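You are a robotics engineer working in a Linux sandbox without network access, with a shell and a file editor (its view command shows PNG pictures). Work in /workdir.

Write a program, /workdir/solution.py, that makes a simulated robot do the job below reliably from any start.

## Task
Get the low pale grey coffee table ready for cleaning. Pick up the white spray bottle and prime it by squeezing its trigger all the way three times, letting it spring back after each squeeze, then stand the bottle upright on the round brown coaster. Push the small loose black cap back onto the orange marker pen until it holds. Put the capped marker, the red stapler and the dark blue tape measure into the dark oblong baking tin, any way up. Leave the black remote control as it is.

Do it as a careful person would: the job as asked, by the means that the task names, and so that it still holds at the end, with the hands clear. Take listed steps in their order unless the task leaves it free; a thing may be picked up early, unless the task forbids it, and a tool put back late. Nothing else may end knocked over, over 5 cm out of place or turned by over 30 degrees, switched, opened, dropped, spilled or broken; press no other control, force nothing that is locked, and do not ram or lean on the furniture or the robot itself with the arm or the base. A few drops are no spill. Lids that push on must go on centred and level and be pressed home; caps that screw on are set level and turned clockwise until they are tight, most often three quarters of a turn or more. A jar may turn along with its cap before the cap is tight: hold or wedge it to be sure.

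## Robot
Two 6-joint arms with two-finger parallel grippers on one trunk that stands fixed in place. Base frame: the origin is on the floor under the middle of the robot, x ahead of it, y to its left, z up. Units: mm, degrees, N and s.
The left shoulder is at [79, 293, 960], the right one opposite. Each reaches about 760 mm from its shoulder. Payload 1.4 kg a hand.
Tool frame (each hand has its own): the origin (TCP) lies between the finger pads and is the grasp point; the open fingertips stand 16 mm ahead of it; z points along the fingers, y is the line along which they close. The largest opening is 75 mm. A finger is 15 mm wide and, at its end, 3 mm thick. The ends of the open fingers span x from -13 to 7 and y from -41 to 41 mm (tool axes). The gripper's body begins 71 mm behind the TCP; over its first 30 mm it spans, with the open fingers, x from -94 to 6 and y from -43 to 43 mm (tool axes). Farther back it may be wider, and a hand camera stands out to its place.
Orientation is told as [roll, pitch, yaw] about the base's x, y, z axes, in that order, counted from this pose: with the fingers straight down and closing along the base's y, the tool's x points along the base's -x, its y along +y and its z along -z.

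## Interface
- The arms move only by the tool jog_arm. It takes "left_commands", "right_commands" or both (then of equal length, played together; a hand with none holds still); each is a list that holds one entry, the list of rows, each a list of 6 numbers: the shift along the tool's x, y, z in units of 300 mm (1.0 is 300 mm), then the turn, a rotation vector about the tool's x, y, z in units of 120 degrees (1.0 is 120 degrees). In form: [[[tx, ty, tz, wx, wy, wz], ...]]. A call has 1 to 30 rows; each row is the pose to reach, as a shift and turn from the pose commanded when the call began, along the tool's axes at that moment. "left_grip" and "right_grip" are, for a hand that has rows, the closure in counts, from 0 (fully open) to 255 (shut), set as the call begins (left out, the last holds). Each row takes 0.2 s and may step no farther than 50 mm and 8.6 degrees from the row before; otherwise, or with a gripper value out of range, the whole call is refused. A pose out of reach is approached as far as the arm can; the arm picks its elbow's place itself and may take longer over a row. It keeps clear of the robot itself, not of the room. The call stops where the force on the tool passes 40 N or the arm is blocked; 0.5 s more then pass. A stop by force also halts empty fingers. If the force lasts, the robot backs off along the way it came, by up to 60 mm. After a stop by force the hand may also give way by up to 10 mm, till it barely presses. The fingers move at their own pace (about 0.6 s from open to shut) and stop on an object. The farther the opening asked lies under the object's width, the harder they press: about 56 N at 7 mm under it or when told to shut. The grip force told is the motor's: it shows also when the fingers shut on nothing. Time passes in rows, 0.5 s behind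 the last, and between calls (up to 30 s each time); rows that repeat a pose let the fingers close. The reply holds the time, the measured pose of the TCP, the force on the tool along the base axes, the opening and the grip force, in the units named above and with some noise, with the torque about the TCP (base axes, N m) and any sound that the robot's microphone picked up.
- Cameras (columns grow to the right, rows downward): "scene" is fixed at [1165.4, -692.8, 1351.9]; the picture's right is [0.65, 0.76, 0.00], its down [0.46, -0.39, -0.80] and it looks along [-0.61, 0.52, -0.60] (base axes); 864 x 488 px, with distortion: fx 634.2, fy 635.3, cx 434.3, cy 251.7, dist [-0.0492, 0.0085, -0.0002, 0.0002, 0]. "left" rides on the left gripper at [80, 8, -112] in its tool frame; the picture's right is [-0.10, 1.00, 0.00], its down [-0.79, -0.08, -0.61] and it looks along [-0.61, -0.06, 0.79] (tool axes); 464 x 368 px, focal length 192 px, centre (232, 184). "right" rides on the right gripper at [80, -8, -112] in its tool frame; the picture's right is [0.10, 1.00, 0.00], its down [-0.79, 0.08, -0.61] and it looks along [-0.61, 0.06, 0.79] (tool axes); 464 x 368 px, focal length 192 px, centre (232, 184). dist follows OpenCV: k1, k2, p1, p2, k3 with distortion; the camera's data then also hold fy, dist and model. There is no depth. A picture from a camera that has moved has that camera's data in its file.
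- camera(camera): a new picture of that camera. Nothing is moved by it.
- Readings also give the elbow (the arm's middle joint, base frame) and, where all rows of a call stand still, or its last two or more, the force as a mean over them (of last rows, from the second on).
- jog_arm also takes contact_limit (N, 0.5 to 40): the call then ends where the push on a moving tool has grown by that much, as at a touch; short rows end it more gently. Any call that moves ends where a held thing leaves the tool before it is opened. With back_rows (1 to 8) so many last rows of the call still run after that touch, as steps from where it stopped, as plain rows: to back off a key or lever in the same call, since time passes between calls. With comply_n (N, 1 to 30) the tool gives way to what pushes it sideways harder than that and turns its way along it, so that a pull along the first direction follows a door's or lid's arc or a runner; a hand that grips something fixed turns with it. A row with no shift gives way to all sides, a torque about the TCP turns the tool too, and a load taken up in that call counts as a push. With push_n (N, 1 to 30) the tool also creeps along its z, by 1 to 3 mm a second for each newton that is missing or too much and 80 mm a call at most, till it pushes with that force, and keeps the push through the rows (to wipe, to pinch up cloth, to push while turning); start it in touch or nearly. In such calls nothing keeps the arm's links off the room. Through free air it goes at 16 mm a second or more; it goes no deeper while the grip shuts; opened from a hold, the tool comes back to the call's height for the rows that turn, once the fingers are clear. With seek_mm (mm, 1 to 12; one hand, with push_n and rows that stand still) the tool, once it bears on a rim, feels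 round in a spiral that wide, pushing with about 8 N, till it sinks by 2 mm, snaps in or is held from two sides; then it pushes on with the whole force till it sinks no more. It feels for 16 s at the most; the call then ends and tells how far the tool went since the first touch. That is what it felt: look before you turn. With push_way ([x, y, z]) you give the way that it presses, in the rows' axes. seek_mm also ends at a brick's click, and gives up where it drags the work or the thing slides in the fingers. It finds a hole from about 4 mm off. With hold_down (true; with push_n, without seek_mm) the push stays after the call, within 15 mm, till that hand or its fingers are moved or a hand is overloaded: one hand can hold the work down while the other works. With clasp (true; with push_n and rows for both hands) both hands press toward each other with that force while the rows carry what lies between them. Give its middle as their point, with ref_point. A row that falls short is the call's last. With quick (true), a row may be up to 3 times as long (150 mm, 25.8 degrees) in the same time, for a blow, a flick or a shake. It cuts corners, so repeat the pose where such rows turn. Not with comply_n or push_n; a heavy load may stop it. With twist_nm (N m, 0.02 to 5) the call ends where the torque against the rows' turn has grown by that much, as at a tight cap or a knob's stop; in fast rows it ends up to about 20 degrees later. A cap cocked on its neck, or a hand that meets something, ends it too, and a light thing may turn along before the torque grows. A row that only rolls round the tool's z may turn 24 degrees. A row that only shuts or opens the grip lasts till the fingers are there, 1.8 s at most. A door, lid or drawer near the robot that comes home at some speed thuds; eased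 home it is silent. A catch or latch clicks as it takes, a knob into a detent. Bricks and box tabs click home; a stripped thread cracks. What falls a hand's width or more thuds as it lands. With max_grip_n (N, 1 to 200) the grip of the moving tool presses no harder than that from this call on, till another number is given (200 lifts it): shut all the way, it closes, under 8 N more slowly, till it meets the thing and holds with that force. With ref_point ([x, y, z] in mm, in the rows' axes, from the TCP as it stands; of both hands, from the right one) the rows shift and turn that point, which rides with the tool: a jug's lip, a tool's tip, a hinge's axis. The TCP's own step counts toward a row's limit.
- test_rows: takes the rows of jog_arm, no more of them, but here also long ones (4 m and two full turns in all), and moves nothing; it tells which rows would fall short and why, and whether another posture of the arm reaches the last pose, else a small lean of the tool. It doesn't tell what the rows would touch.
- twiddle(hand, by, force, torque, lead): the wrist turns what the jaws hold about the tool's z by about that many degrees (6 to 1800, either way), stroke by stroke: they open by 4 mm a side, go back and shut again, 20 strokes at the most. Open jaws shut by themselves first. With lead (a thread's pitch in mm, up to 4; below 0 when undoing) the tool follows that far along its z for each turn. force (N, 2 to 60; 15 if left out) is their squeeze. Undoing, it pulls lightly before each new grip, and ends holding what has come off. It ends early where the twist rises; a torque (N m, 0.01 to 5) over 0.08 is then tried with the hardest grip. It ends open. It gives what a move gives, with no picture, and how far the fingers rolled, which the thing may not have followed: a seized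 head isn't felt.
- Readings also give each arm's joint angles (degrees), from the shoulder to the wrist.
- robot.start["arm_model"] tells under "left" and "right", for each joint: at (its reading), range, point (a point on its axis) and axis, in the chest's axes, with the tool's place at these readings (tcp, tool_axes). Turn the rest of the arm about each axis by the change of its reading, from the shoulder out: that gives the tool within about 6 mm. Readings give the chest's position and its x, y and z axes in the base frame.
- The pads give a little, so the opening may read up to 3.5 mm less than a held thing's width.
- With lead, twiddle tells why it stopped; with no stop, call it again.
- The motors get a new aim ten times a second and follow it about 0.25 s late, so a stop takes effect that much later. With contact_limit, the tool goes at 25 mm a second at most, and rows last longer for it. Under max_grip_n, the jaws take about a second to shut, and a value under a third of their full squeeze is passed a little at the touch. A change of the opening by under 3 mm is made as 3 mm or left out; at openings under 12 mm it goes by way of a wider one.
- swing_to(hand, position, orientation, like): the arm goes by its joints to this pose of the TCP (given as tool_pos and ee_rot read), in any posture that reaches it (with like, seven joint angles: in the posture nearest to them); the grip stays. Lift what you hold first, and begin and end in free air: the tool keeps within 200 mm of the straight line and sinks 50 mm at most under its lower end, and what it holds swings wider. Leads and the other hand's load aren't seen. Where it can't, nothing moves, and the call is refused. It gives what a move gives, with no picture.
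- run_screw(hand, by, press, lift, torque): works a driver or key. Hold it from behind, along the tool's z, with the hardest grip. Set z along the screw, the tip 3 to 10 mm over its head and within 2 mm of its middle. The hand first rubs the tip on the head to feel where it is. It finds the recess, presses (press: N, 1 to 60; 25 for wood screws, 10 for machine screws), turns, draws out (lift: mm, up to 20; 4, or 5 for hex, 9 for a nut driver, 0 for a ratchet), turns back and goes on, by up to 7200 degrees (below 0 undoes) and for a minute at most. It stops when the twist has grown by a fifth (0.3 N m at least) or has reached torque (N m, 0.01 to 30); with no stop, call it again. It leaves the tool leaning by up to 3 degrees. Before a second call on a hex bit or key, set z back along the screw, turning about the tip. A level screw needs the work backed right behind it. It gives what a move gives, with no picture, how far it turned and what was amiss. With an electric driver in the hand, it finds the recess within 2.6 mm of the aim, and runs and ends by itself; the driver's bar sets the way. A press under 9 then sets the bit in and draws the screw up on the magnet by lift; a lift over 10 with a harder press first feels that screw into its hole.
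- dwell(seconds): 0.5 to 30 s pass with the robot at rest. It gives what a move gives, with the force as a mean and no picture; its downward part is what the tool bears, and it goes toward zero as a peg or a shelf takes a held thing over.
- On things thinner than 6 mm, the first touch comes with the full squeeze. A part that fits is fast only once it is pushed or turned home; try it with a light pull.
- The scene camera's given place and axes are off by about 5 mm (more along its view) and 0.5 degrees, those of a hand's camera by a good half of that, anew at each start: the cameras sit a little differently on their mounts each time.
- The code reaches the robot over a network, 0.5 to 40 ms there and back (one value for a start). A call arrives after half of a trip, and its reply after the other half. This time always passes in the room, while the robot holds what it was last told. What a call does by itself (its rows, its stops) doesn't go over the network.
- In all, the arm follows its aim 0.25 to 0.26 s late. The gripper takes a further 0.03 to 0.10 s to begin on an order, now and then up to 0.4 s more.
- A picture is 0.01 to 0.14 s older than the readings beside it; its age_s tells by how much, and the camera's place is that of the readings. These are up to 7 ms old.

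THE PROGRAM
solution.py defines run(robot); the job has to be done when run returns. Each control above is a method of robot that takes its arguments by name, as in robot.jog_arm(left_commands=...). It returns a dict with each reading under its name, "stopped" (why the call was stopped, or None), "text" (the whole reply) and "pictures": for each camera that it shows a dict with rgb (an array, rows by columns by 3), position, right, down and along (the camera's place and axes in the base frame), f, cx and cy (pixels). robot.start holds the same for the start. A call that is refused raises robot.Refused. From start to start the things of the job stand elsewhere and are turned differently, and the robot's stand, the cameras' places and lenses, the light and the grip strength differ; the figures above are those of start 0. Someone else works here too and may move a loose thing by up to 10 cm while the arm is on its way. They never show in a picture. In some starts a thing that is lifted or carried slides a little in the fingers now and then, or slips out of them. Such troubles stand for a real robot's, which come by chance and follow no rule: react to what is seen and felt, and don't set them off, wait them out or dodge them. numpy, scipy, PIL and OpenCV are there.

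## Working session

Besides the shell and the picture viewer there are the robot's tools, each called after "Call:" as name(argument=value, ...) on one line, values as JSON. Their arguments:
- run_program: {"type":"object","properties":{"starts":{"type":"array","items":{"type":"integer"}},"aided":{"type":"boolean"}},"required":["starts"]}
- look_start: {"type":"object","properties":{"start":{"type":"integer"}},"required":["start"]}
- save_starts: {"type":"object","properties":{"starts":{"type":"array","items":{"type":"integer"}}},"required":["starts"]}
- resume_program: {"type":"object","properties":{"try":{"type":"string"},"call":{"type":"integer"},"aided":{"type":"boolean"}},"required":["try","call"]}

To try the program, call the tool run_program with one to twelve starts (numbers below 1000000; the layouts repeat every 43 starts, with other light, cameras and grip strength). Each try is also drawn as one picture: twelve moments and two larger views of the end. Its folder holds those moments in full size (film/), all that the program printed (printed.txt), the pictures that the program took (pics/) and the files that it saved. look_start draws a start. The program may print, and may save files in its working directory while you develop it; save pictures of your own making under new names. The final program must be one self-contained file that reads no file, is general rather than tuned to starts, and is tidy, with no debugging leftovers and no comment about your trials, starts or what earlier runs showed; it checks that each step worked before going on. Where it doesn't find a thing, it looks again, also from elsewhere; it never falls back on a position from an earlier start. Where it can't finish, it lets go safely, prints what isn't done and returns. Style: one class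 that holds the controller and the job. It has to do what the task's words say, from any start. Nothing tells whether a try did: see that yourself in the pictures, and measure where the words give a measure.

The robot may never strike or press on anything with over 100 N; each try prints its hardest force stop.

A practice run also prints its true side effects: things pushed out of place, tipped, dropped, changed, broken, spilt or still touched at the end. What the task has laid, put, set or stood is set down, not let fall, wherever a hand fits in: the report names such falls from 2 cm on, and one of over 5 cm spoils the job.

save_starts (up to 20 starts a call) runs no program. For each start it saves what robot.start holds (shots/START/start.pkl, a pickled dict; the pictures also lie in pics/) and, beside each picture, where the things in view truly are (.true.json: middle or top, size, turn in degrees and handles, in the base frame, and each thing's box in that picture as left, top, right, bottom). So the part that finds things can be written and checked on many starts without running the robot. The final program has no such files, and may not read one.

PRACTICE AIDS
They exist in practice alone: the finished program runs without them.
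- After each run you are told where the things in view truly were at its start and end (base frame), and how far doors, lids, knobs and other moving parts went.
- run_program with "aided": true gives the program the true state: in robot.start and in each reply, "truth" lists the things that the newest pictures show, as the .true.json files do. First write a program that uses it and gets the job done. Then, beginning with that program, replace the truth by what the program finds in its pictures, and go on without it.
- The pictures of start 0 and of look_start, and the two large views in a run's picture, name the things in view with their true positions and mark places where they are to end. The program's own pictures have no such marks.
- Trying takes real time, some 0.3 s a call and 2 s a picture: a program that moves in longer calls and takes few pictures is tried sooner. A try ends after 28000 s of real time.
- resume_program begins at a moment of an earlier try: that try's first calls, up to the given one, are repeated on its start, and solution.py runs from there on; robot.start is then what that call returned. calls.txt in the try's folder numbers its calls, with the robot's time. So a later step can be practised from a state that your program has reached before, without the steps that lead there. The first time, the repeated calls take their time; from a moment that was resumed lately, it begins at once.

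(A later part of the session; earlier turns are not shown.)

```bash
cd /workdir; ls; wc -l src/*; cat build.py; cat x1.py; cat hooks.py; cat devtools.py; cat dev.py
```

```text
__pycache__
anchor.py
batch.py
build.py
calib0.py
colstat.py
crop.py
dev.py
devtools.py
errfit.py
errmodel.py
fing.py
fing2.py
fric.py
grip0.py
grip1.py
hooks.py
kin0.py
lib0.py
look1.py
mont.py
perpic.py
pics
rect.py
runs
sfm.py
shapefit.py
shapes0.py
sheet.py
shots
solution.py
src
start0
stiff0.py
t_dbg.py
t_dbg2.py
t_scene.py
tab.py
tab2.py
v
x1.py
  105 src/a_geometry.py
   73 src/b_arm.py
  151 src/c_shapes.py
  255 src/d_vision.py
  195 src/e_belief.py
  232 src/f_motion.py
 1011 total
import sys,glob,re
src=''.join(open(f).read() for f in sorted(glob.glob('/workdir/src/*.py')))
if len(sys.argv)>1 and sys.argv[1]=='final':
    out=''.join(l for l in src.splitlines(True) if '#DEV' not in l).rstrip()+'\n'
else:
    out=src+'\n\n'+open('/workdir/devtools.py').read()+open('/workdir/hooks.py').read()+'install()\n'+(open(sys.argv[1]).read() if len(sys.argv)>1 else '')
open('/workdir/solution.py','w').write(out);compile(out,'solution.py','exec');print(len(out.splitlines()),'lines')
def run(robot):
    j=Job(robot);j.survey();T=true_poses(int(os.getcwd().split('start')[-1]))
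    print(' '.join('%s %d %d/%d'%(n,*perr(n,j.pose(n),T[n]),j.things[n].sightings) if n in j.things and n in T else n+' ?' for n in SHAPES))
import pickle,json,os,sys,time,traceback
_log=[];_n=[0];JOB=[None]
def LOG(*a):
    j=JOB[0]
    with open('log.txt','a') as f: print('%6.1f'%(j.reply['t'] if j else 0),*a,file=f)
def SAVE(n,o):
    pickle.dump([(r,{k:(v.astype(np.uint8) if k=='rgb' else v) for k,v in vars(w).items() if k in('camera',)},w.raw) for r,w in o] if n=='shots' else o,open(n+'.pkl','wb'))
def SHOW(j,view,tag=''):
    _n[0]+=1;k=2 if view.camera in SIDE else 1;rgb=view.raw['rgb'] if k==2 else view.rgb.astype(np.uint8)
    im=cv2.resize(rgb[:300 if k==2 else 999,:,::-1].copy(),None,fx=k,fy=k,interpolation=cv2.INTER_CUBIC);back=inverse(j.eye(view.camera))
    for n in j.things: draw(im,view,SHAPES[n],back@j.pose(n),k)
    for h in SIDE: draw(im,view,placed(j.tool(h),fingers(j.opening(h)))[::3],back,k,(0,200,255))
    cv2.putText(im,'%d t=%.0f %s %s'%(_n[0],j.reply['t'],view.camera,tag),(5,im.shape[0]-8),0,.7,(0,255,255),2)
    os.makedirs('ov',exist_ok=True);cv2.imwrite('ov/%03d.jpg'%_n[0],im);LOG('PIC',_n[0],view.camera)
    tr={t['name']:t for t in view.truth or []}
    if tr: LOG('truth',{m:(tr[m]['centre'],tr[m].get('yaw'),tr[m].get('tilt')) for n,m in NAMES.items() if m in tr and n in j.things and j.things[n].holder})
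def install():
    np.set_printoptions(precision=2,suppress=True,linewidth=200,legacy='1.25')
    init=Job.__init__
    def init2(s,robot): init(s,robot);JOB[0]=s
    Job.__init__=init2
    def picture(s,camera):
        r=s.robot.camera(camera=camera);v=make_view(camera,r['pictures'][camera]);v.raw=r['pictures'][camera];v.truth=r.get('truth');return v
    Job.picture=picture
NAMES={'bottle':'spray bottle','coaster':'coaster','pen':'marker pen','cap':'marker cap','tin':'loaf tin','stapler':'stapler','tape':'tape measure','remote':'remote control'}
def truth(s):
    T={}
    for c in ['left','right','scene']:
        for t in json.load(open(f'/workdir/shots/{s}/pics/000_{c}.true.json'))['things']: T[t['name']]=t
    return T
def true_pose(n,t):
    c=t['centre']
    if n=='pen': return shift(*c)@turn(Z,t['yaw'])@turn(X,90)
    if n=='cap': return shift(*c[:2],467.5)
    return shift(c[0],c[1],452)@turn(Z,t['yaw'])
def true_poses(s):
    T=truth(s);return {n:true_pose(n,T[m]) for n,m in NAMES.items() if m in T}
def draw(im,view,shape,seen,k=1,col=(0,255,0),off=(0,0)):
    for p in shape:
        c=carry(seen,p.points)
        if c[:,2].min()>5:
            h=cv2.convexHull(((project(view,c)-off+.5)*k-.5).astype(np.float32));cv2.polylines(im,[np.rint(np.clip(h,-9999,9999)*16).astype(np.int32)],True,col,1,cv2.LINE_AA,4)
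def perr(n,A,B):
    d=np.linalg.norm(A[:2,3]-B[:2,3]);k=2 if n=='pen' else 0;a=wrap(heading(A[:2,k])-heading(B[:2,k]))
    if n in('tin','remote'): a=(a+90)%180-90
    if n in('cap','coaster'): a=0
    return d,a
import sys,pickle,json,os,glob,time
VERBOSE=[0]
def LOG(*a):
    if VERBOSE[0]: print(*a)
def SHOW(*a): pass
def SAVE(*a): pass
def source(): return ''.join(open(f).read() for f in sorted(glob.glob('/workdir/src/*.py')))
open(f'/tmp/all{os.getpid()}.py','w').write(source());exec(compile(source(),f'/tmp/all{os.getpid()}.py','exec'))
np.set_printoptions(precision=2,suppress=True,linewidth=170,legacy='1.25')
exec(open('/workdir/devtools.py').read())
```

```bash
cd /workdir; cat src/a_*.py src/b_*.py src/c_*.py
```

```text
import functools
import itertools
from collections import namedtuple
from types import SimpleNamespace

import cv2
import numpy as np
from scipy.ndimage import maximum_filter
from scipy.spatial import ConvexHull
from scipy.spatial.transform import Rotation

# Lengths are in mm, angles in degrees. A pose is a 4 x 4 matrix; a twist is a
# small motion in a pose's own axes: rotation vector first, then shift.

X, Y, Z = np.eye(3)
RAD = np.pi / 180


def unit(v):
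    return v / np.linalg.norm(v, axis=-1, keepdims=True)


def skew(v):
    return np.array([[0, -v[2], v[1]], [v[2], 0, -v[0]], [-v[1], v[0], 0.0]])


def shift(x=0.0, y=0.0, z=0.0):
    pose = np.eye(4)
    pose[:3, 3] = x, y, z
    return pose


def turn(axis, angle):
    """The pose turned by an angle about a unit axis."""
    k, pose = skew(axis), np.eye(4)
    pose[:3, :3] += np.sin(angle * RAD) * k + (1 - np.cos(angle * RAD)) * k @ k
    return pose


def from_twist(twist):
    angle = np.linalg.norm(twist[:3])
    return shift(*twist[3:]) @ turn(np.array(twist[:3]) / (angle or 1), angle)


def to_twist(pose):
    return np.r_[Rotation.from_matrix(pose[:3, :3]).as_rotvec() / RAD, pose[:3, 3]]


def inverse(pose):
    back = np.eye(4)
    back[:3, :3] = pose[:3, :3].T
    back[:3, 3] = -pose[:3, 3] @ pose[:3, :3]
    return back


def carry(pose, points):
    return np.asarray(points) @ pose[:3, :3].T + pose[:3, 3]


def apart(a, b):
    """The distance and the angle between two poses."""
    cosine = (np.sum(a[:3, :3] * b[:3, :3]) - 1) / 2
    return np.linalg.norm(a[:3, 3] - b[:3, 3]), np.arccos(np.clip(cosine, -1, 1)) / RAD


def between(a, b, step):
    """The poses on the straight way from a to b, a step (mm) or less apart, a left out."""
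    twist = to_twist(inverse(a) @ b)
    count = int(max(np.linalg.norm(twist[3:]), 5.5 * np.linalg.norm(twist[:3])) / step) + 1
    return [a @ from_twist(twist * (i + 1) / count) for i in range(count)]


def paced(poses, pace):
    """A path of poses cut into steps of the given length, shorter at both ends."""
    run = np.cumsum([0] + [max(distance, 5.5 * angle) + 1e-6
                           for distance, angle in map(apart, poses, poses[1:])])
    speeds = np.arange(np.ceil(run[-1] / pace) + 1)
    speeds = np.minimum(np.minimum(speeds, speeds[::-1]) + 0.5, 1)
    marks = np.interp(speeds.cumsum() * run[-1] / speeds.sum(), run, np.arange(len(run)))
    firsts = np.minimum(marks.astype(int), len(poses) - 2)
    return [poses[i] @ from_twist(to_twist(inverse(poses[i]) @ poses[i + 1]) * (mark - i))
            for i, mark in zip(firsts, marks)]


def lever(frame, body):
    """Maps a twist of a frame to the twist of a body that rides on it."""
    seen = inverse(body) @ frame
    matrix = np.zeros((6, 6))
    matrix[:3, :3] = matrix[3:, 3:] = seen[:3, :3]
    matrix[3:, :3] = skew(seen[:3, 3]) @ seen[:3, :3] * RAD
    return matrix


def heading(v):
    return np.arctan2(v[1], v[0]) / RAD


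def wrap(angle):
    return (angle + 180) % 360 - 180


def ramp(value, zero, one):
    return np.clip((value - zero) / (one - zero), 0, 1)


# The arms. Joints: base yaw, shoulder, elbow and wrist pitch, wrist yaw, roll.

SIDE = {"left": 1, "right": -1}
OTHER = {"left": "right", "right": "left"}
LINKS = [((0, 0, 0), 2), ((20, 0, 0), 1), ((0, 0, 264), 1),
         ((-60, 0, 245), 1), ((0, 0, 74), 0), ((0, 0, 0), 2)]
WRIST_TO_TCP = np.array([44, 0, 166.3])
LOWEST = np.array([-110, -84, 18, -84, -80, -114])
HIGHEST = np.array([110, 114, 160, 84, 80, 114])
FRICTION = np.array([0.15, 0.65, 0.25, 0.2, 0.3, 0.25])
STIFFNESS = np.array([80, 80, 80, 10, 10, 10]) * 1000 * RAD  # N mm a degree
MOST_SAG = np.array([1, 4, 4, 12, 8, 3])
FINGERS_DOWN = turn(Y, 180)


def arm_base(hand):
    return np.array([60, 300 * SIDE[hand], 960.0])


def link_poses(hand, joints):
    """The poses of the six links, and last of the tool."""
    poses = [shift(*arm_base(hand))]
    for (offset, axis), angle in zip(LINKS, joints):
        step = turn((X, Y, Z)[axis], angle)
        step[:3, 3] = offset
        poses.append(poses[-1] @ step)
    return poses[1:] + [poses[-1] @ shift(*WRIST_TO_TCP)]


def tool_at(hand, joints):
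    return link_poses(hand, joints)[-1]


def joints_for(hand, tool):
    """The elbow-up joint angles for a tool pose; None if it is too far."""
    wrist = carry(tool, -WRIST_TO_TCP) - arm_base(hand)
    yaw = heading(wrist)
    axes = (turn(Z, -yaw) @ tool)[:3, :3]
    pitch = np.arctan2(axes[0, 2], axes[2, 2])
    out = np.hypot(*wrist[:2]) - 20 - 74 * np.sin(pitch)
    up = wrist[2] - 74 * np.cos(pitch)
    upper, fore = 264, np.hypot(60, 245)
    cosine = (out**2 + up**2 - upper**2 - fore**2) / (2 * upper * fore)
    if abs(cosine) > 1:
        return None
    bend = np.arccos(cosine)
    shoulder = np.arctan2(out, up) - np.arctan2(fore * np.sin(bend), upper + fore * cosine)
    elbow = bend + np.arctan2(60, 245)
    return wrap(np.array([yaw * RAD, shoulder, elbow, pitch - shoulder - elbow,
                          np.arcsin(np.clip(-axes[1, 2], -1, 1)),
                          np.arctan2(axes[1, 0], axes[1, 1])]) / RAD)


def aimed(point, yaw, tilt, roll=0):
    """A tool pose whose fingers are raised by a tilt from straight down toward a yaw."""
    return shift(*point) @ turn(Z, yaw) @ turn(Y, 180 - tilt) @ turn(Z, roll)


def parked(hand):
    """The joints of an arm that waits, high up and out at its side."""
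    return np.array([30 * SIDE[hand], 20, 115, 25, 0, 0])


def travel(a, b):
    """Roughly how far the hand goes between two sets of joint angles."""
    return np.linalg.norm((a - b) * [7, 8, 6, 4, 3, 1.5])


def strain(joints):
    """How awkward a posture is: 0 while no joint is near its end."""
    return np.sum(ramp(np.minimum(joints - LOWEST, HIGHEST - joints), 20, 0) ** 2)


# Shapes are lists of convex parts. A standing thing has its origin under its
# middle; the pen and the cap have theirs in the middle, with z toward the tip.

Part = namedtuple("Part", "colour points planes centre radius")


def solid(colour, *point_sets):
    points = np.vstack(point_sets)
    hull = ConvexHull(points)
    centre = (points.min(axis=0) + points.max(axis=0)) / 2
    return Part(colour, points[hull.vertices], np.unique(hull.equations.round(3), axis=0),
                centre, np.linalg.norm(points - centre, axis=1).max())


def ring(z, long, wide=None, corner=None, x=0):
    """A level circle, or a rectangle with round corners, by its half sizes."""
    wide = wide or long
    corner = corner or wide
    angles = np.arange(7.5, 360, 15) * RAD
    cos, sin = np.cos(angles), np.sin(angles)
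    return np.c_[x + np.sign(cos) * (long - corner) + corner * cos,
                 np.sign(sin) * (wide - corner) + corner * sin, z + 0 * cos]


def slab(half, *profile):
    """A profile in the x-z plane, drawn out to both sides."""
    return np.array([(x, y, z) for x, z in profile for y in (-half, half)], float)


def box(xs, ys, zs):
    return np.array(list(itertools.product(xs, ys, zs)), float)


def placed(pose, shape):
    """A shape carried to a pose."""
    back = inverse(pose)
    return [Part(part.colour, carry(pose, part.points), part.planes @ back,
                 carry(pose, part.centre), part.radius) for part in shape]


def gap(these, those, most=60.0):
    """A lower bound of the distance between two shapes, negative where they overlap."""
    if not those:
        return most
    rough = np.linalg.norm(np.array([a.centre for a in these])[:, None]
                           - [b.centre for b in those], axis=2)
    rough -= np.add.outer([a.radius for a in these], [b.radius for b in those])
    for i, j in zip(*np.nonzero(rough < most)):
        a, b = these[i], those[j]
        here = ((a.points @ b.planes[:, :3].T).min(axis=0) + b.planes[:, 3]).max()
        if here < most:
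            there = ((b.points @ a.planes[:, :3].T).min(axis=0) + a.planes[:, 3]).max()
            most = min(most, max(here, there, rough[i, j]))
    return most


TABLE = 452
SHAPES = {
    "tin": [solid("dark", ring(0, 104.6, 44.7, 6), ring(67.5, 119.1, 58.6, 12)),
            solid("dark", ring(67.5, 125, 65.2, 17.6), ring(69.5, 125, 65.2, 17.6))],
    "coaster": [solid("brown", ring(0, 48), ring(6, 48))],
    "bottle": [
        solid("teal", ring(208.7, 16.1, x=2), ring(226, 16.1, x=2)),
        solid("teal", ring(226, 10.3, x=2), ring(239, 10.3, x=2)),
        solid("teal", box((-55.5, -44.1), (-7.4, 7.4), (252.3, 266.9))),
        solid("teal", slab(6.4, (-37.7, 247), (-30.5, 245), (-44.1, 220.9), (-38.2, 220.9))),
        solid("teal", slab(6.4, (-44.1, 220.9), (-38.2, 220.9), (-41.4, 201.3), (-37.1, 201.3))),
        solid(None, slab(12.5, (-43, 249), (-43, 270), (24, 268), (34, 260), (38, 246),
                         (16, 238), (-10, 240))),
        solid(None, slab(12.5, (16, 238), (38, 246), (42, 232), (37, 226))),
        solid(None, ring(178, 13, x=2), ring(207, 13, x=2)),
        solid(None, ring(0, 54, 29, x=2), ring(100, 54, 29, x=2), ring(130, 41, 25, x=2),
              ring(178, 14, x=2))],
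    "stapler": [
        solid("dark", ring(0, 74.3, 18.5, 11.9), ring(6.6, 74.3, 18.5, 11.9)),
        solid("red", slab(15.7, (-70.6, 46.1), (-70.2, 51), (69.4, 27.2), (69.5, 36.4)),
              slab(17.8, (-39.4, 44.2), (-39.2, 52.8), (21.1, 35.8), (19.7, 46.2)),
              slab(11.1, (-66.1, 56.4), (-30, 59), (10, 55.3), (45.4, 47.4), (65.1, 39.2))),
        solid(None, box((36, 66), (-14, 14), (8, 28))),
        solid(None, slab(9, (-70, 32), (-70, 45), (36, 20), (36, 32)))],
    "pen": [solid("orange", ring(-61.9, 6.8), ring(41.6, 6.8)),
            solid("orange", ring(41.6, 4.85), ring(53.1, 4.85)),
            solid(None, ring(53.1, 1.8), ring(62, 1.5))],
    "tape": [solid("dark", slab(15, (-27.3, 0.6), (-35.7, 9.6), (-36.1, 32.3), (-31.1, 50.3),
                                (-18.1, 62.4), (0, 67.2), (16.6, 63.6), (28.3, 53),
                                (33.9, 30.6), (35.5, 1.3)))],
    "remote": [solid("dark", ring(1, 22.5, 85, 5), ring(17, 22.5, 85, 5))],
    "cap": [solid("dark", ring(-15.5, 7), ring(15.5, 7))],
}
TIN_WALLS = ([solid(None, box((-104, 104), (-44, 44), (0, 2)))]
             + [solid(None, side * box((-105, 105), (43, 45), (0,)),
                      side * box((-125, 125), (57.5, 65.2), (69.5,)))
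                for side in ([1, 1, 1], [1, -1, 1])]
             + [solid(None, side * box((103, 105), (-45, 45), (0,)),
                      side * box((118, 125), (-65, 65), (69.5,)))
                for side in ([1, 1, 1], [-1, 1, 1])])
# The tin's foot fades into its shadow, so only the edge of its mouth is fitted.
EDGES = {"tin": [solid("dark", ring(69, 119, 59, 12), ring(69.5, 119, 59, 12))]}
MAIN_PART = {"stapler": 1}
ROUGHNESS = {"tin": 1.2, "tape": 1.0, "stapler": 0.8, "remote": 0.7, "pen": 0.25, "cap": 0.25}

# The ways a thing can rest on the table, the usual one first.

UPRIGHT = shift(z=TABLE)
RESTS = {name: [UPRIGHT] for name in SHAPES}
RESTS["pen"] = [shift(z=TABLE + 6.8) @ turn(Y, 90)]
RESTS["cap"] = [shift(z=TABLE + 15.5), shift(z=TABLE + 7) @ turn(Y, 90)]
for _name, _half in (("bottle", 29), ("stapler", 18), ("tape", 16)):
    RESTS[_name] += [shift(z=TABLE + _half) @ turn(X, angle) for angle in (90, -90)]


def settled(name, pose):
    """The resting pose nearest to a pose."""
    if name in ("pen", "cap"):
        pose = pose @ turn(Z, heading(-pose[2, :2]))
    rest = max(RESTS[name], key=lambda rest: rest[2, :3] @ pose[2, :3])
    spin = pose[:3, :3] @ rest[:3, :3].T
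    yaw = heading([spin[0, 0] + spin[1, 1], spin[1, 0] - spin[0, 1]])
    return shift(*pose[:2, 3]) @ turn(Z, yaw) @ rest


# The robot: parts in the axes of the link that carries them; 6 is the tool.

TRUNK = [solid(None, box((-90, 150), (-440, 440), (830, 915))),
         solid(None, box((-90, 90), (-90, 90), (0, 830)))]
ARM = {1: [solid(None, box((-42, 42), (-50, 50), (30, 305)))],
       2: [solid(None, box((-95, 0), (-42, 42), (0, 60)), box((-92, -28), (-38, 38), (275,)))],
       3: [solid(None, box((-90, 32), (-36, 36), (20, 106)))],
       6: [solid(None, ring(-190, 31, x=-44), ring(-101, 31, x=-44)),
           solid(None, box((-94, 6), (-43, 43), (-101, -63))),
           solid(None, box((-14, 80), (-14, 14), (-130, -116))),
           solid(None, slab(22, (72, -117), (88, -104), (107, -127), (92, -141)))]}
FINGER_LEVELS = [(16, -7, 7, 3), (-10, -25, 7.5, 7), (-38, -46, 8, 15.5), (-53, -72, 8, 21),
                 (-71, -94, 8, 24)]
FINGER_RINGS = [box((back, front), (0, thick), (z,)) for z, back, front, thick in FINGER_LEVELS]
FINGER = [solid("dark", *FINGER_RINGS[:2]), solid(None, *FINGER_RINGS[1:3]),
          solid(None, *FINGER_RINGS[2:])]
MIRROR = np.diag([1.0, -1, 1, 1])


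def fingers(opening):
    return (placed(shift(y=opening / 2), FINGER)
            + placed(shift(y=-opening / 2) @ MIRROR, FINGER))


def arm_shape(links, opening):
    """The parts of an arm: those behind the wrist first, the fingers last."""
    return ([part for link, parts in ARM.items() for part in placed(links[link], parts)]
            + placed(links[6], fingers(opening)))
```

```bash
cd /workdir; cat src/d_*.py src/e_*.py
```

```text
# Pictures: the outlines of the shapes are laid on colour maps and fitted to edges.

COLOURS = ["red", "orange", "teal", "blue", "brown", "dark"]
Outline = namedtuple("Outline", "points pixels normals colours depths")
Fit = namedtuple("Fit", "twist weight pull quality shown surprise")


def make_view(camera, picture):
    """A picture freed from distortion, with one map for each colour."""
    focal = np.array([picture["f"], picture.get("fy", picture["f"])])
    centre = np.array([picture["cx"], picture["cy"]]) - 0.5
    rgb = picture["rgb"].astype(np.float32)
    if "dist" in picture:
        lens = np.array([[focal[0], 0, centre[0]], [0, focal[1], centre[1]], [0, 0, 1]])
        rgb = cv2.undistort(rgb, lens, np.array(picture["dist"], float))
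    rgb = cv2.GaussianBlur(rgb, (0, 0), 0.6)
    light = rgb.mean(axis=2)
    logs = np.log(rgb + 8)
    warm, yellow = logs[..., 0] - logs[..., 1], logs[..., 1] - logs[..., 2]
    pale = (abs(warm - 0.06) < 0.15) & (abs(yellow) < 0.12) & (light > 95) & (light < 240)
    if pale.sum() > 500:
        warm, yellow = warm - np.median(warm[pale]), yellow - np.median(yellow[pale])
    hue = yellow / np.maximum(warm, 0.05)
    dim = -np.log(light + 12) / 0.7
    maps = [ramp(warm, 0.12, 0.4) * ramp(hue, 0.3, 0.15),
            ramp(warm, 0.15, 0.42) * ramp(hue, 0.15, 0.3),
            ramp(-warm, 0.2, 0.5) * ramp(-yellow, 0.35, 0.2),
            ramp(-yellow, 0.12, 0.35),
            ramp(warm + yellow, 0.02, 0.2) * ramp(warm, 0.5, 0.35) * 0.6 + 0.6 * dim,
            dim]
    plain = ramp(np.hypot(warm, yellow), 0.2, 0.1) * ramp(light, 60, 90)
    given = shift(*picture["position"])
    given[:3, :3] = Rotation.from_matrix(
        np.c_[picture["right"], picture["down"], picture["along"]]).as_matrix()
    return SimpleNamespace(camera=camera, given=given, focal=focal, centre=centre, rgb=rgb,
                           maps=np.array(maps, np.float32), pale=plain,
                           size=np.array(light.shape[::-1]))


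def project(view, points):
    """The pixels of points given in the camera's axes."""
    return points[..., :2] / np.maximum(points[..., 2:], 1) * view.focal + view.centre


def sample(image, pixels):
    grid = pixels.astype(np.float32)
    return cv2.remap(image, grid[..., 0], grid[..., 1], cv2.INTER_LINEAR,
                     borderMode=cv2.BORDER_REPLICATE)


def ray_span(part, eye, points):
    """Where the rays from the eye (0) through the points (1) enter and leave a part."""
    start = part.planes[:, :3] @ eye + part.planes[:, 3] - 0.4
    rate = (points - eye) @ part.planes[:, :3].T
    cross = -start / np.where(rate == 0, 1e-9, rate)
    return (np.where(rate < 0, cross, -np.inf).max(axis=1),
            np.where(rate >= 0, cross, np.inf).min(axis=1))


def outline(view, shape, seen, count=90):
    """Samples along the visible outlines of a shape's coloured parts."""
    eye, rims = inverse(seen)[:3, 3], []
    for part in shape:
        points = carry(seen, part.points)
        if part.colour in COLOURS and points[:, 2].min() > 25:
            pixels = project(view, points)
            corners = cv2.convexHull(pixels.astype(np.float32), returnPoints=False)[:, 0]
            corners = np.r_[corners, corners[0]]
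            sides = np.diff(pixels[corners], axis=0)
            rims.append((part, corners, sides, np.r_[0, np.linalg.norm(sides, axis=1).cumsum()]))
    step = max(1.5, sum(run[-1] for *_, run in rims) / count)
    found = [(np.zeros((0, 3)), np.zeros((0, 2)), np.zeros(0, int), np.zeros(0))]
    for part, corners, sides, run in rims:
        along = np.arange(step / 2, run[-1], step)
        points = np.array([np.interp(along, run, c) for c in part.points[corners].T]).T
        normals = unit(sides[np.searchsorted(run, along) - 1] @ [[0, -1], [1, 0]])
        free = np.ones(len(along), bool)
        for other in shape:
            if other is not part:
                enter, leave = ray_span(other, eye, points)
                free &= (enter > leave) | ((enter > 1) & (other.colour != part.colour))
        rim = project(view, carry(seen, part.points[corners])).astype(np.float32)
        depth = np.clip(0.7 * cv2.contourArea(rim) / run[-1], 1.5, 7)
        found.append((points[free], normals[free],
                      np.full(free.sum(), COLOURS.index(part.colour)), np.full(free.sum(), depth)))
    points, normals, colours, depths = map(np.concatenate, zip(*found))
    return Outline(points, project(view, carry(seen, points)), normals, colours, depths)


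def look_up(view, maps, layers, pixels):
    x, y = np.moveaxis(np.clip(np.rint(pixels), 0, view.size - 1).astype(int), -1, 0)
    return maps[layers, y, x]


def best_shift(view, rim, clear, radius, most=13):
    """The shift in the picture at which an outline has most contrast, and that contrast."""
    steps = np.linspace(-radius, radius, 2 * int(min(radius / rim.depths.min(), most) + 1) + 1)
    shifts = np.stack(np.meshgrid(steps, steps), axis=-1).reshape(-1, 1, 2)
    pixels, across = rim.pixels + shifts, rim.normals * rim.depths[:, None]
    contrast = (look_up(view, view.maps, rim.colours, pixels - across)
                - look_up(view, view.maps, rim.colours, pixels + across))
    usable = look_up(view, clear[None], 0, pixels)
    scores = np.where(usable, np.clip(contrast, -0.3, 0.8), 0.15).mean(axis=1)
    scores -= 0.03 * np.linalg.norm(shifts[:, 0], axis=1) / radius
    return shifts[scores.argmax(), 0], scores.max()


def find_edges(view, rim, reach):
    """How far outside each sample its edge lies, and how plain that edge is."""
    steps = np.arange(-reach - 2, reach + 2.1, 0.5)
    lines = rim.pixels[:, None] + steps[:, None] * rim.normals[:, None]
    rgb = sample(view.rgb, lines)
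    sharp = np.linalg.norm(rgb[:, 2:] - rgb[:, :-2], axis=2)
    before, here, after = sharp[:, 2:-4], sharp[:, 3:-3], sharp[:, 4:-2]
    colour = np.zeros(lines.shape[:2])
    for layer in np.unique(rim.colours):
        colour[rim.colours == layer] = sample(view.maps[layer], lines[rim.colours == layer])
    plain = ramp(colour[:, :-8] - colour[:, 8:], 0.05, 0.35) * ramp(here, 3, 14)
    steps = steps[4:-4]
    score = plain * np.sqrt(here) * (here >= before) * (here >= after)
    best = np.arange(len(score)), (score / (1 + (steps / reach) ** 2)).argmax(axis=1)
    bend = np.minimum(before[best] - 2 * here[best] + after[best], -1e-6)
    fine = np.clip(0.25 * (before[best] - after[best]) / bend, -0.25, 0.25)
    return steps[best[1]] + fine, plain[best] * (score[best] > 0)


def pixel_rates(view, rim, seen):
    """How fast each sample moves outward with each part of the thing's twist."""
    points = carry(seen, rim.points)
    flat = rim.normals * view.focal / points[:, 2:]
    rates = np.c_[flat, -(flat * points[:, :2]).sum(axis=1) / points[:, 2]] @ seen[:3, :3]
    return np.c_[np.cross(rim.points, rates) * RAD, rates]


def fit_shape(view, shape, expected, spread, clear, name=None):
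    """Fits a shape to a picture, from a pose with the given covariance.

    The picture's own evidence on the twist is returned as an information
    matrix (weight) and vector (pull). None if too little of the thing shows,
    or if it is too small for how roughly its place is known.
    """
    rim = outline(view, shape, expected)
    if len(rim.points) < 12:
        return None
    rates = pixel_rates(view, rim, expected)
    radius = 2 + 2.5 * np.sqrt((rates @ spread * rates).sum(axis=1).max())
    if radius > 14 * rim.depths.max():
        return None
    moved = rim.normals @ best_shift(view, rim, clear, radius)[0]
    twist = spread @ np.linalg.solve(np.eye(6) + rates.T @ rates @ spread / 50, rates.T @ moved / 50)
    shape, roughness = EDGES.get(name, shape), ROUGHNESS.get(name, 0.4)
    slop = np.diag(np.r_[[0.3] * 3, [roughness] * 3] ** 2)
    for reach in np.maximum(rim.depths.max() * np.array([1.6, 1.2, 0.8, 0.5, 0]), 2).round():
        seen = expected @ from_twist(twist)
        rim = outline(view, shape, seen)
        usable = look_up(view, clear[None], 0, rim.pixels)
        if usable.sum() < 8:
            return None
        shown, rim = usable.mean(), Outline(*(field[usable] for field in rim))
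        offsets, plain = find_edges(view, rim, reach)
        rates = np.c_[pixel_rates(view, rim, seen), np.ones(len(plain))]
        wanted, misses = offsets + rates[:, :6] @ twist, offsets
        scale = 0.5 + roughness * view.focal[0] / seen[2, 3]
        for scale in (max(reach / 2, scale), scale, scale):
            weights = plain / (1 + (misses / scale) ** 2) ** 2 / scale**2
            both = rates.T * weights @ np.c_[rates, wanted]
            # The seventh unknown is how much blur widens the whole outline.
            both = both[:6] - np.outer(both[:6, 6], both[6]) / (both[6, 6] + 1 / 0.25**2)
            both = np.linalg.solve(np.eye(6) + both[:, :6] @ slop, both)
            weight, pull = both[:, :6], both[:, 7]
            loose = np.linalg.solve(np.eye(6) + weight @ spread, pull)
            twist = spread @ loose
            misses = wanted - rates[:, :6] @ (twist + slop @ loose)
    quality = np.mean(plain * (abs(misses) < 1.3 * scale))
    return Fit(twist, weight, pull, quality, shown, loose @ twist)


def clear_of(view, covers):
    """The pixels outside the parts (in the camera's axes), each widened by its margin."""
    hidden = np.ones(view.size[::-1], np.uint8)
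    hidden[3:-3, 3:-3] = 0
    for part, margin in covers:
        if part.points[:, 2].max() > 20:
            pixels = project(view, np.maximum(part.points, [-np.inf, -np.inf, 15]))
            hull = cv2.convexHull(np.rint(pixels).astype(np.int32))
            width = 2 * (1.5 + margin * view.focal[0] / max(part.centre[2], 100))
            cv2.fillConvexPoly(hidden, hull, 1)
            cv2.polylines(hidden, [hull], True, 1, int(width))
    return hidden == 0


def blobs(view, eye, part, clear, near, within):
    """The likeliest places (x, y) of a part: blobs of its colour and size, at its height."""
    cell = 4
    grid = np.stack(np.meshgrid(np.arange(60, 960, cell), np.arange(-780, 780, cell),
                                [part.centre[2]]), axis=-1)[:, :, 0]
    seen = carry(inverse(eye), grid)
    pixels = np.clip(project(view, seen), -10, 2000)
    usable = sample(clear.astype(np.float32), pixels) * (seen[..., 2] > 40).astype(np.float32)
    colour = sample(view.maps[COLOURS.index(part.colour)], pixels)
    pale = sample(view.pale, pixels)
    colour = np.tanh(1.3 * (colour - np.sum(colour * pale * usable) / (np.sum(pale * usable) + 1)))
    size = 0.25 * np.sqrt(np.ptp(part.points[:, :2], axis=0).prod()) / cell
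    inner = (cv2.GaussianBlur(colour * usable, (0, 0), size)
             / np.maximum(cv2.GaussianBlur(usable, (0, 0), size), 1e-4))
    inner[(usable < 0.5) | (np.linalg.norm(grid[..., :2] - near, axis=2) > within)] = -np.inf
    peaks = np.argwhere((inner == maximum_filter(inner, int(3 * size) + 5)) & (inner > -np.inf))
    round_it = np.rint(peaks[:, None] + ring(0, 1.15 * part.radius / cell + 1)[:, :2]).astype(int)
    round_it = tuple(np.moveaxis(np.clip(round_it, 0, np.array(inner.shape) - 1), -1, 0))
    share = usable[round_it] / (usable[round_it].sum(axis=1, keepdims=True) + 4)
    scores = (np.clip(inner[tuple(peaks.T)][:, None] - colour[round_it], -0.5, 1) * share).sum(axis=1)
    if part.centre[2] < TABLE + 100:
        scores *= ramp((pale[round_it] * share).sum(axis=1), 0.15, 0.6)
    return [grid[(*peaks[i],)][:2] for i in np.argsort(-scores) if scores[i] > 0.04]


def on_table(pose, slide, spin):
    """The covariance of a thing that may slide and spin on the table."""
    rates = lever(shift(*pose[:3, 3]), pose)
    return rates * np.array([0.2, 0.2, spin, slide, slide, 0.3]) ** 2 @ rates.T


def search(view, eye, name, rests, clear, near, within):
    """How well (0 to 1) and where a thing that rests in one of the given ways fits a picture."""
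    shape, back, guesses = SHAPES[name], inverse(eye), []
    for rest in rests:
        main = placed(rest, [shape[MAIN_PART.get(name, 0)]])[0]
        stands_round = name in ("cap", "coaster") and abs(rest[2, 2]) > 0.9
        for place in blobs(view, eye, main, clear, near, within)[:16 if stands_round else 3]:
            for yaw in range(0, 1 if stands_round else 360, 15):
                pose = shift(*place) @ turn(Z, yaw) @ shift(*-main.centre[:2]) @ rest
                rim = outline(view, shape, back @ pose, 40)
                if len(rim.points) >= 12:
                    rates = pixel_rates(view, rim, back @ pose)
                    radius = 2 + 0.3 * np.ptp(rim.pixels, axis=0).max() / (1 + (name == "bottle"))
                    moved, contrast = best_shift(view, rim, clear, radius, 5)
                    spread = on_table(pose, 100, 0.1)
                    twist = spread @ np.linalg.solve(np.eye(6) + rates.T @ rates @ spread,
                                                     rates.T @ rim.normals @ moved)
                    guesses.append((contrast, pose @ from_twist(twist)))
    found = [(0, None)]
    for _, pose in sorted(guesses, key=lambda guess: -guess[0])[:8]:
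        spread = on_table(pose, 6, 8) + np.diag([1, 1, 1, 4, 4, 4])
        fit = fit_shape(view, shape, back @ pose, spread, clear, name)
        if fit and fit.shown > 0.5:
            pose = pose @ from_twist(fit.twist)
            rim = outline(view, shape, back @ pose)
            contrast = best_shift(view, rim, clear, 0.3)[1]
            inside = rim.pixels.mean(axis=0) + np.multiply.outer(
                np.arange(0, 1, 0.1), rim.pixels - rim.pixels.mean(axis=0))
            if name != "tape" or (look_up(view, view.maps, COLOURS.index("blue"), inside) > 0.4).mean() > 0.015:
                found.append((0.5 * fit.quality + 0.65 * contrast, settled(name, pose)))
    return max(found, key=lambda entry: entry[0])


PLAIN_THINGS = ("bottle", "stapler", "pen", "coaster", "tin")
FAINT_THINGS = ("tape", "remote", "cap")
SURE_ENOUGH = {"cap": 0.82, "tin": 0.68}
SURVEY = [(330, 350, 0, 0, 0), (420, 280, -10, 30, 0), (400, 150, -50, 20, -40),
          (310, 130, -30, -5, 30)]
CHEST = shift(z=960)
SLACK = 0.25
DOUBTS = {"trunk": [0.5, 1.2, 2.2, 10, 10, 6], ("scene", "mount"): [0.5, 0.5, 0.5, 5, 5, 9]}
for _hand in SIDE:
    DOUBTS[_hand, "offset"] = [2.5] * 6
    DOUBTS[_hand, "slack"] = [SLACK] * 6
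    DOUBTS[_hand, "mount"] = [0.25, 0.25, 0.25, 3, 3, 5]


def tool_reading(reply, hand):
    pose = shift(*reply[hand + "_tool_pos"])
    pose[:3, :3] = Rotation.from_euler("xyz", reply[hand + "_ee_rot"], degrees=True).as_matrix()
    return pose @ FINGERS_DOWN


def joint_reading(reply, hand):
    angles, sign = reply[hand + "_joint angles"], -SIDE[hand]
    return np.array([sign * angles[0], angles[1], angles[3], angles[4],
                     sign * (angles[5] - 90), sign * angles[6]])


class Job:
    """The controller of the two arms, and the job that it does with them."""

    def __init__(self, robot):
        self.robot = robot
        self.reply = robot.start
        self.slot = {key: slice(6 * i, 6 * i + 6) for i, key in enumerate([*DOUBTS, *SHAPES])}
        self.prior = np.diag(np.r_[np.ravel(list(DOUBTS.values())), np.zeros(6 * len(SHAPES))] ** 2)
        self.error, self.spread = np.zeros(len(self.prior)), self.prior.copy()
        self.things = {}
        self.random = np.random.default_rng(0)
        self.mounts = {}
        for camera, picture in robot.start["pictures"].items():
            carrier = tool_reading(robot.start, camera) if camera in SIDE else np.eye(4)
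            self.mounts[camera] = inverse(carrier) @ make_view(camera, picture).given
        self.arms = {hand: SimpleNamespace(
            command=tool_reading(robot.start, hand), adrift=True, way=np.zeros(6),
            sag=np.zeros(6), held=None, width=0) for hand in SIDE}

    # Where everything is. One Kalman filter holds the errors of the robot's
    # readings and the places of the things, on the table or in a hand.

    def joints(self, hand):
        return joint_reading(self.reply, hand)

    def opening(self, hand):
        return self.reply[hand + "_width"]

    def trunk(self):
        return CHEST @ from_twist(self.error[self.slot["trunk"]]) @ inverse(CHEST)

    def bias(self, hand):
        return self.error[self.slot[hand, "offset"]] + self.error[self.slot[hand, "slack"]]

    def links(self, hand, joints=None):
        """Where the links and the tool truly are at given joint readings."""
        joints = self.joints(hand) if joints is None else joints
        return self.trunk() @ np.array(link_poses(hand, joints + self.bias(hand)))

    def tool(self, hand):
        """The true pose of a hand; for anything else, the frame of the room."""
        return self.links(hand)[6] if hand in SIDE else np.eye(4)

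    def eye(self, camera):
        twist = self.error[self.slot[camera, "mount"]]
        return self.tool(camera) @ self.mounts[camera] @ from_twist(twist)

    def pose(self, name):
        return self.tool(self.things[name].holder) @ self.things[name].pose

    def rates(self, hand, body):
        """How a body that rides on a hand moves with each unknown."""
        rates = np.zeros((6, len(self.error)))
        if hand in SIDE:
            joints = np.array([lever(link, body)[:, axis]
                               for link, (_, axis) in zip(self.links(hand), LINKS)]).T
            rates[:, self.slot[hand, "offset"]] = rates[:, self.slot[hand, "slack"]] = joints
            rates[:, self.slot["trunk"]] = lever(CHEST, body)
        return rates

    def note(self, reply):
        """Takes in new readings. The farther an arm went, the less its old slack tells."""
        for hand in SIDE:
            went = abs(joint_reading(reply, hand) - self.joints(hand)).sum()
            keep, slot = np.exp(-went / 80) * (1 - 0.08 * ramp(went, 0.3, 2)), self.slot[hand, "slack"]
            self.error[slot] *= keep
            self.spread[slot] *= keep
            self.spread[:, slot] *= keep
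            self.spread[slot, slot] += (1 - keep**2) * SLACK**2 * np.eye(6)
        self.reply = reply

    def register(self, name, pose, spread, holder=None):
        """Starts afresh with a thing's pose, in the room or in a hand."""
        slot = self.slot[name]
        self.spread[slot] = self.spread[:, slot] = 0
        self.spread[slot, slot] = spread
        handled = holder is not None or (name in self.things and self.things[name].handled)
        self.things[name] = SimpleNamespace(pose=pose, holder=holder, sightings=0, handled=handled)

    def correct(self, rates, weight, pull):
        gain = self.spread @ rates.T @ np.linalg.inv(
            np.eye(len(pull)) + weight @ rates @ self.spread @ rates.T)
        self.error += gain @ pull
        self.spread -= gain @ weight @ rates @ self.spread
        self.spread = (self.spread + self.spread.T) / 2
        for name, thing in self.things.items():
            thing.pose = thing.pose @ from_twist(self.error[self.slot[name]])
            self.error[self.slot[name]] = 0

    def clear_view(self, view, name):
        """The pixels where nothing else that is known gets in the way of a thing."""
        back, covers = inverse(self.eye(view.camera)), []
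        for hand in SIDE:
            parts = arm_shape(back @ self.links(hand), self.opening(hand))
            if hand != view.camera:
                covers += [(part, 10) for part in parts[:-6]] + [(part, 3) for part in parts[-6:]]
            else:
                covers += [(part, 0.7) for part in [parts[4], *parts[-6:]]]
        covers.append((placed(back, TRUNK)[0], 10))
        depth = (back @ self.pose(name))[2, 3] if name in self.things else np.inf
        by_colour = SHAPES[name][MAIN_PART.get(name, 0)].colour not in ("dark", "brown")
        for other in self.things.keys() - {name}:
            for part in placed(back @ self.pose(other), SHAPES[other]):
                if part.centre[2] < depth or not (by_colour or other == "pen"):
                    covers.append((part, 1.5))
        clear = clear_of(view, covers)
        if view.camera in SIDE:
            clear[290:] = False
        return clear

    def match(self, view, name):
        """Fits a known thing to a picture: True if it is there, False if it is
        plainly not, None if the picture doesn't tell."""
        thing, pose, eye = self.things[name], self.pose(name), self.eye(view.camera)
        rates = self.rates(thing.holder, pose) - self.rates(view.camera, pose)
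        rates[:, self.slot[name]] += np.eye(6)
        rates[:, self.slot[view.camera, "mount"]] -= lever(eye, pose)
        fit = fit_shape(view, SHAPES[name], inverse(eye) @ pose, rates @ self.spread @ rates.T,
                        self.clear_view(view, name), name)
        LOG('match', view.camera, name, fit and (round(fit.quality,2), round(fit.shown,2), round(fit.surprise,1)))  #DEV
        if not fit or fit.shown < 0.3:
            return None
        if fit.quality > 0.8 - 0.25 * fit.shown and fit.surprise < 20:
            self.correct(rates, fit.weight, fit.pull)
            thing.sightings += 1
            return True
        return False if fit.shown > 0.6 and (fit.quality < 0.45 or fit.surprise > 20) else None

    def match_fingers(self, view):
        """Learns from a hand's own fingers how its camera sits."""
        eye, tool = self.eye(view.camera), self.tool(view.camera)
        rates = np.zeros((6, len(self.error)))
        rates[:, self.slot[view.camera, "mount"]] = -lever(eye, tool)
        fit = fit_shape(view, fingers(self.opening(view.camera)), inverse(eye) @ tool,
                        rates @ self.spread @ rates.T, clear_of(view, []))
        LOG('match', view.camera, 'fingers', fit and (round(fit.quality,2), round(fit.shown,2), round(fit.surprise,1)))  #DEV
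        if fit and fit.quality > 0.85 and fit.surprise < 20:
            self.correct(rates, fit.weight, fit.pull)

    def seek(self, view, name, within):
        """Searches a picture for a thing on the table, round where it last was."""
        known = self.things.get(name)
        rests = RESTS[name] if known and known.handled else RESTS[name][:1]
        near, within = (self.pose(name)[:2, 3], within) if known else (0, np.inf)
        score, pose = search(view, self.eye(view.camera), name, rests, self.clear_view(view, name),
                      near, within)
        LOG('seek', view.camera, name, round(score,2), None if pose is None else (pose[:3,3].round(), round(heading(pose[:2,0]+pose[:2,2]))))  #DEV
        self.score = score  #DEV
        if score < SURE_ENOUGH.get(name, 0.72):
            return False
        self.register(name, pose, on_table(pose, 12, 6))
        self.match(view, name)
        return True

    def study(self, view):
        """Updates every thing in a picture and returns the names of those seen."""
        verdicts = dict.fromkeys(self.things)
        for _ in range(2):
            for name in SHAPES:
                if name in verdicts and not verdicts[name]:
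                    verdicts[name] = self.match(view, name)
            if not any(verdicts.values()):
                break
        for name, verdict in verdicts.items():
            if verdict is False and not self.things[name].holder:
                self.things[name].sightings = 0
                verdicts[name] = self.seek(view, name, 180)
        return {name for name, verdict in verdicts.items() if verdict}
```

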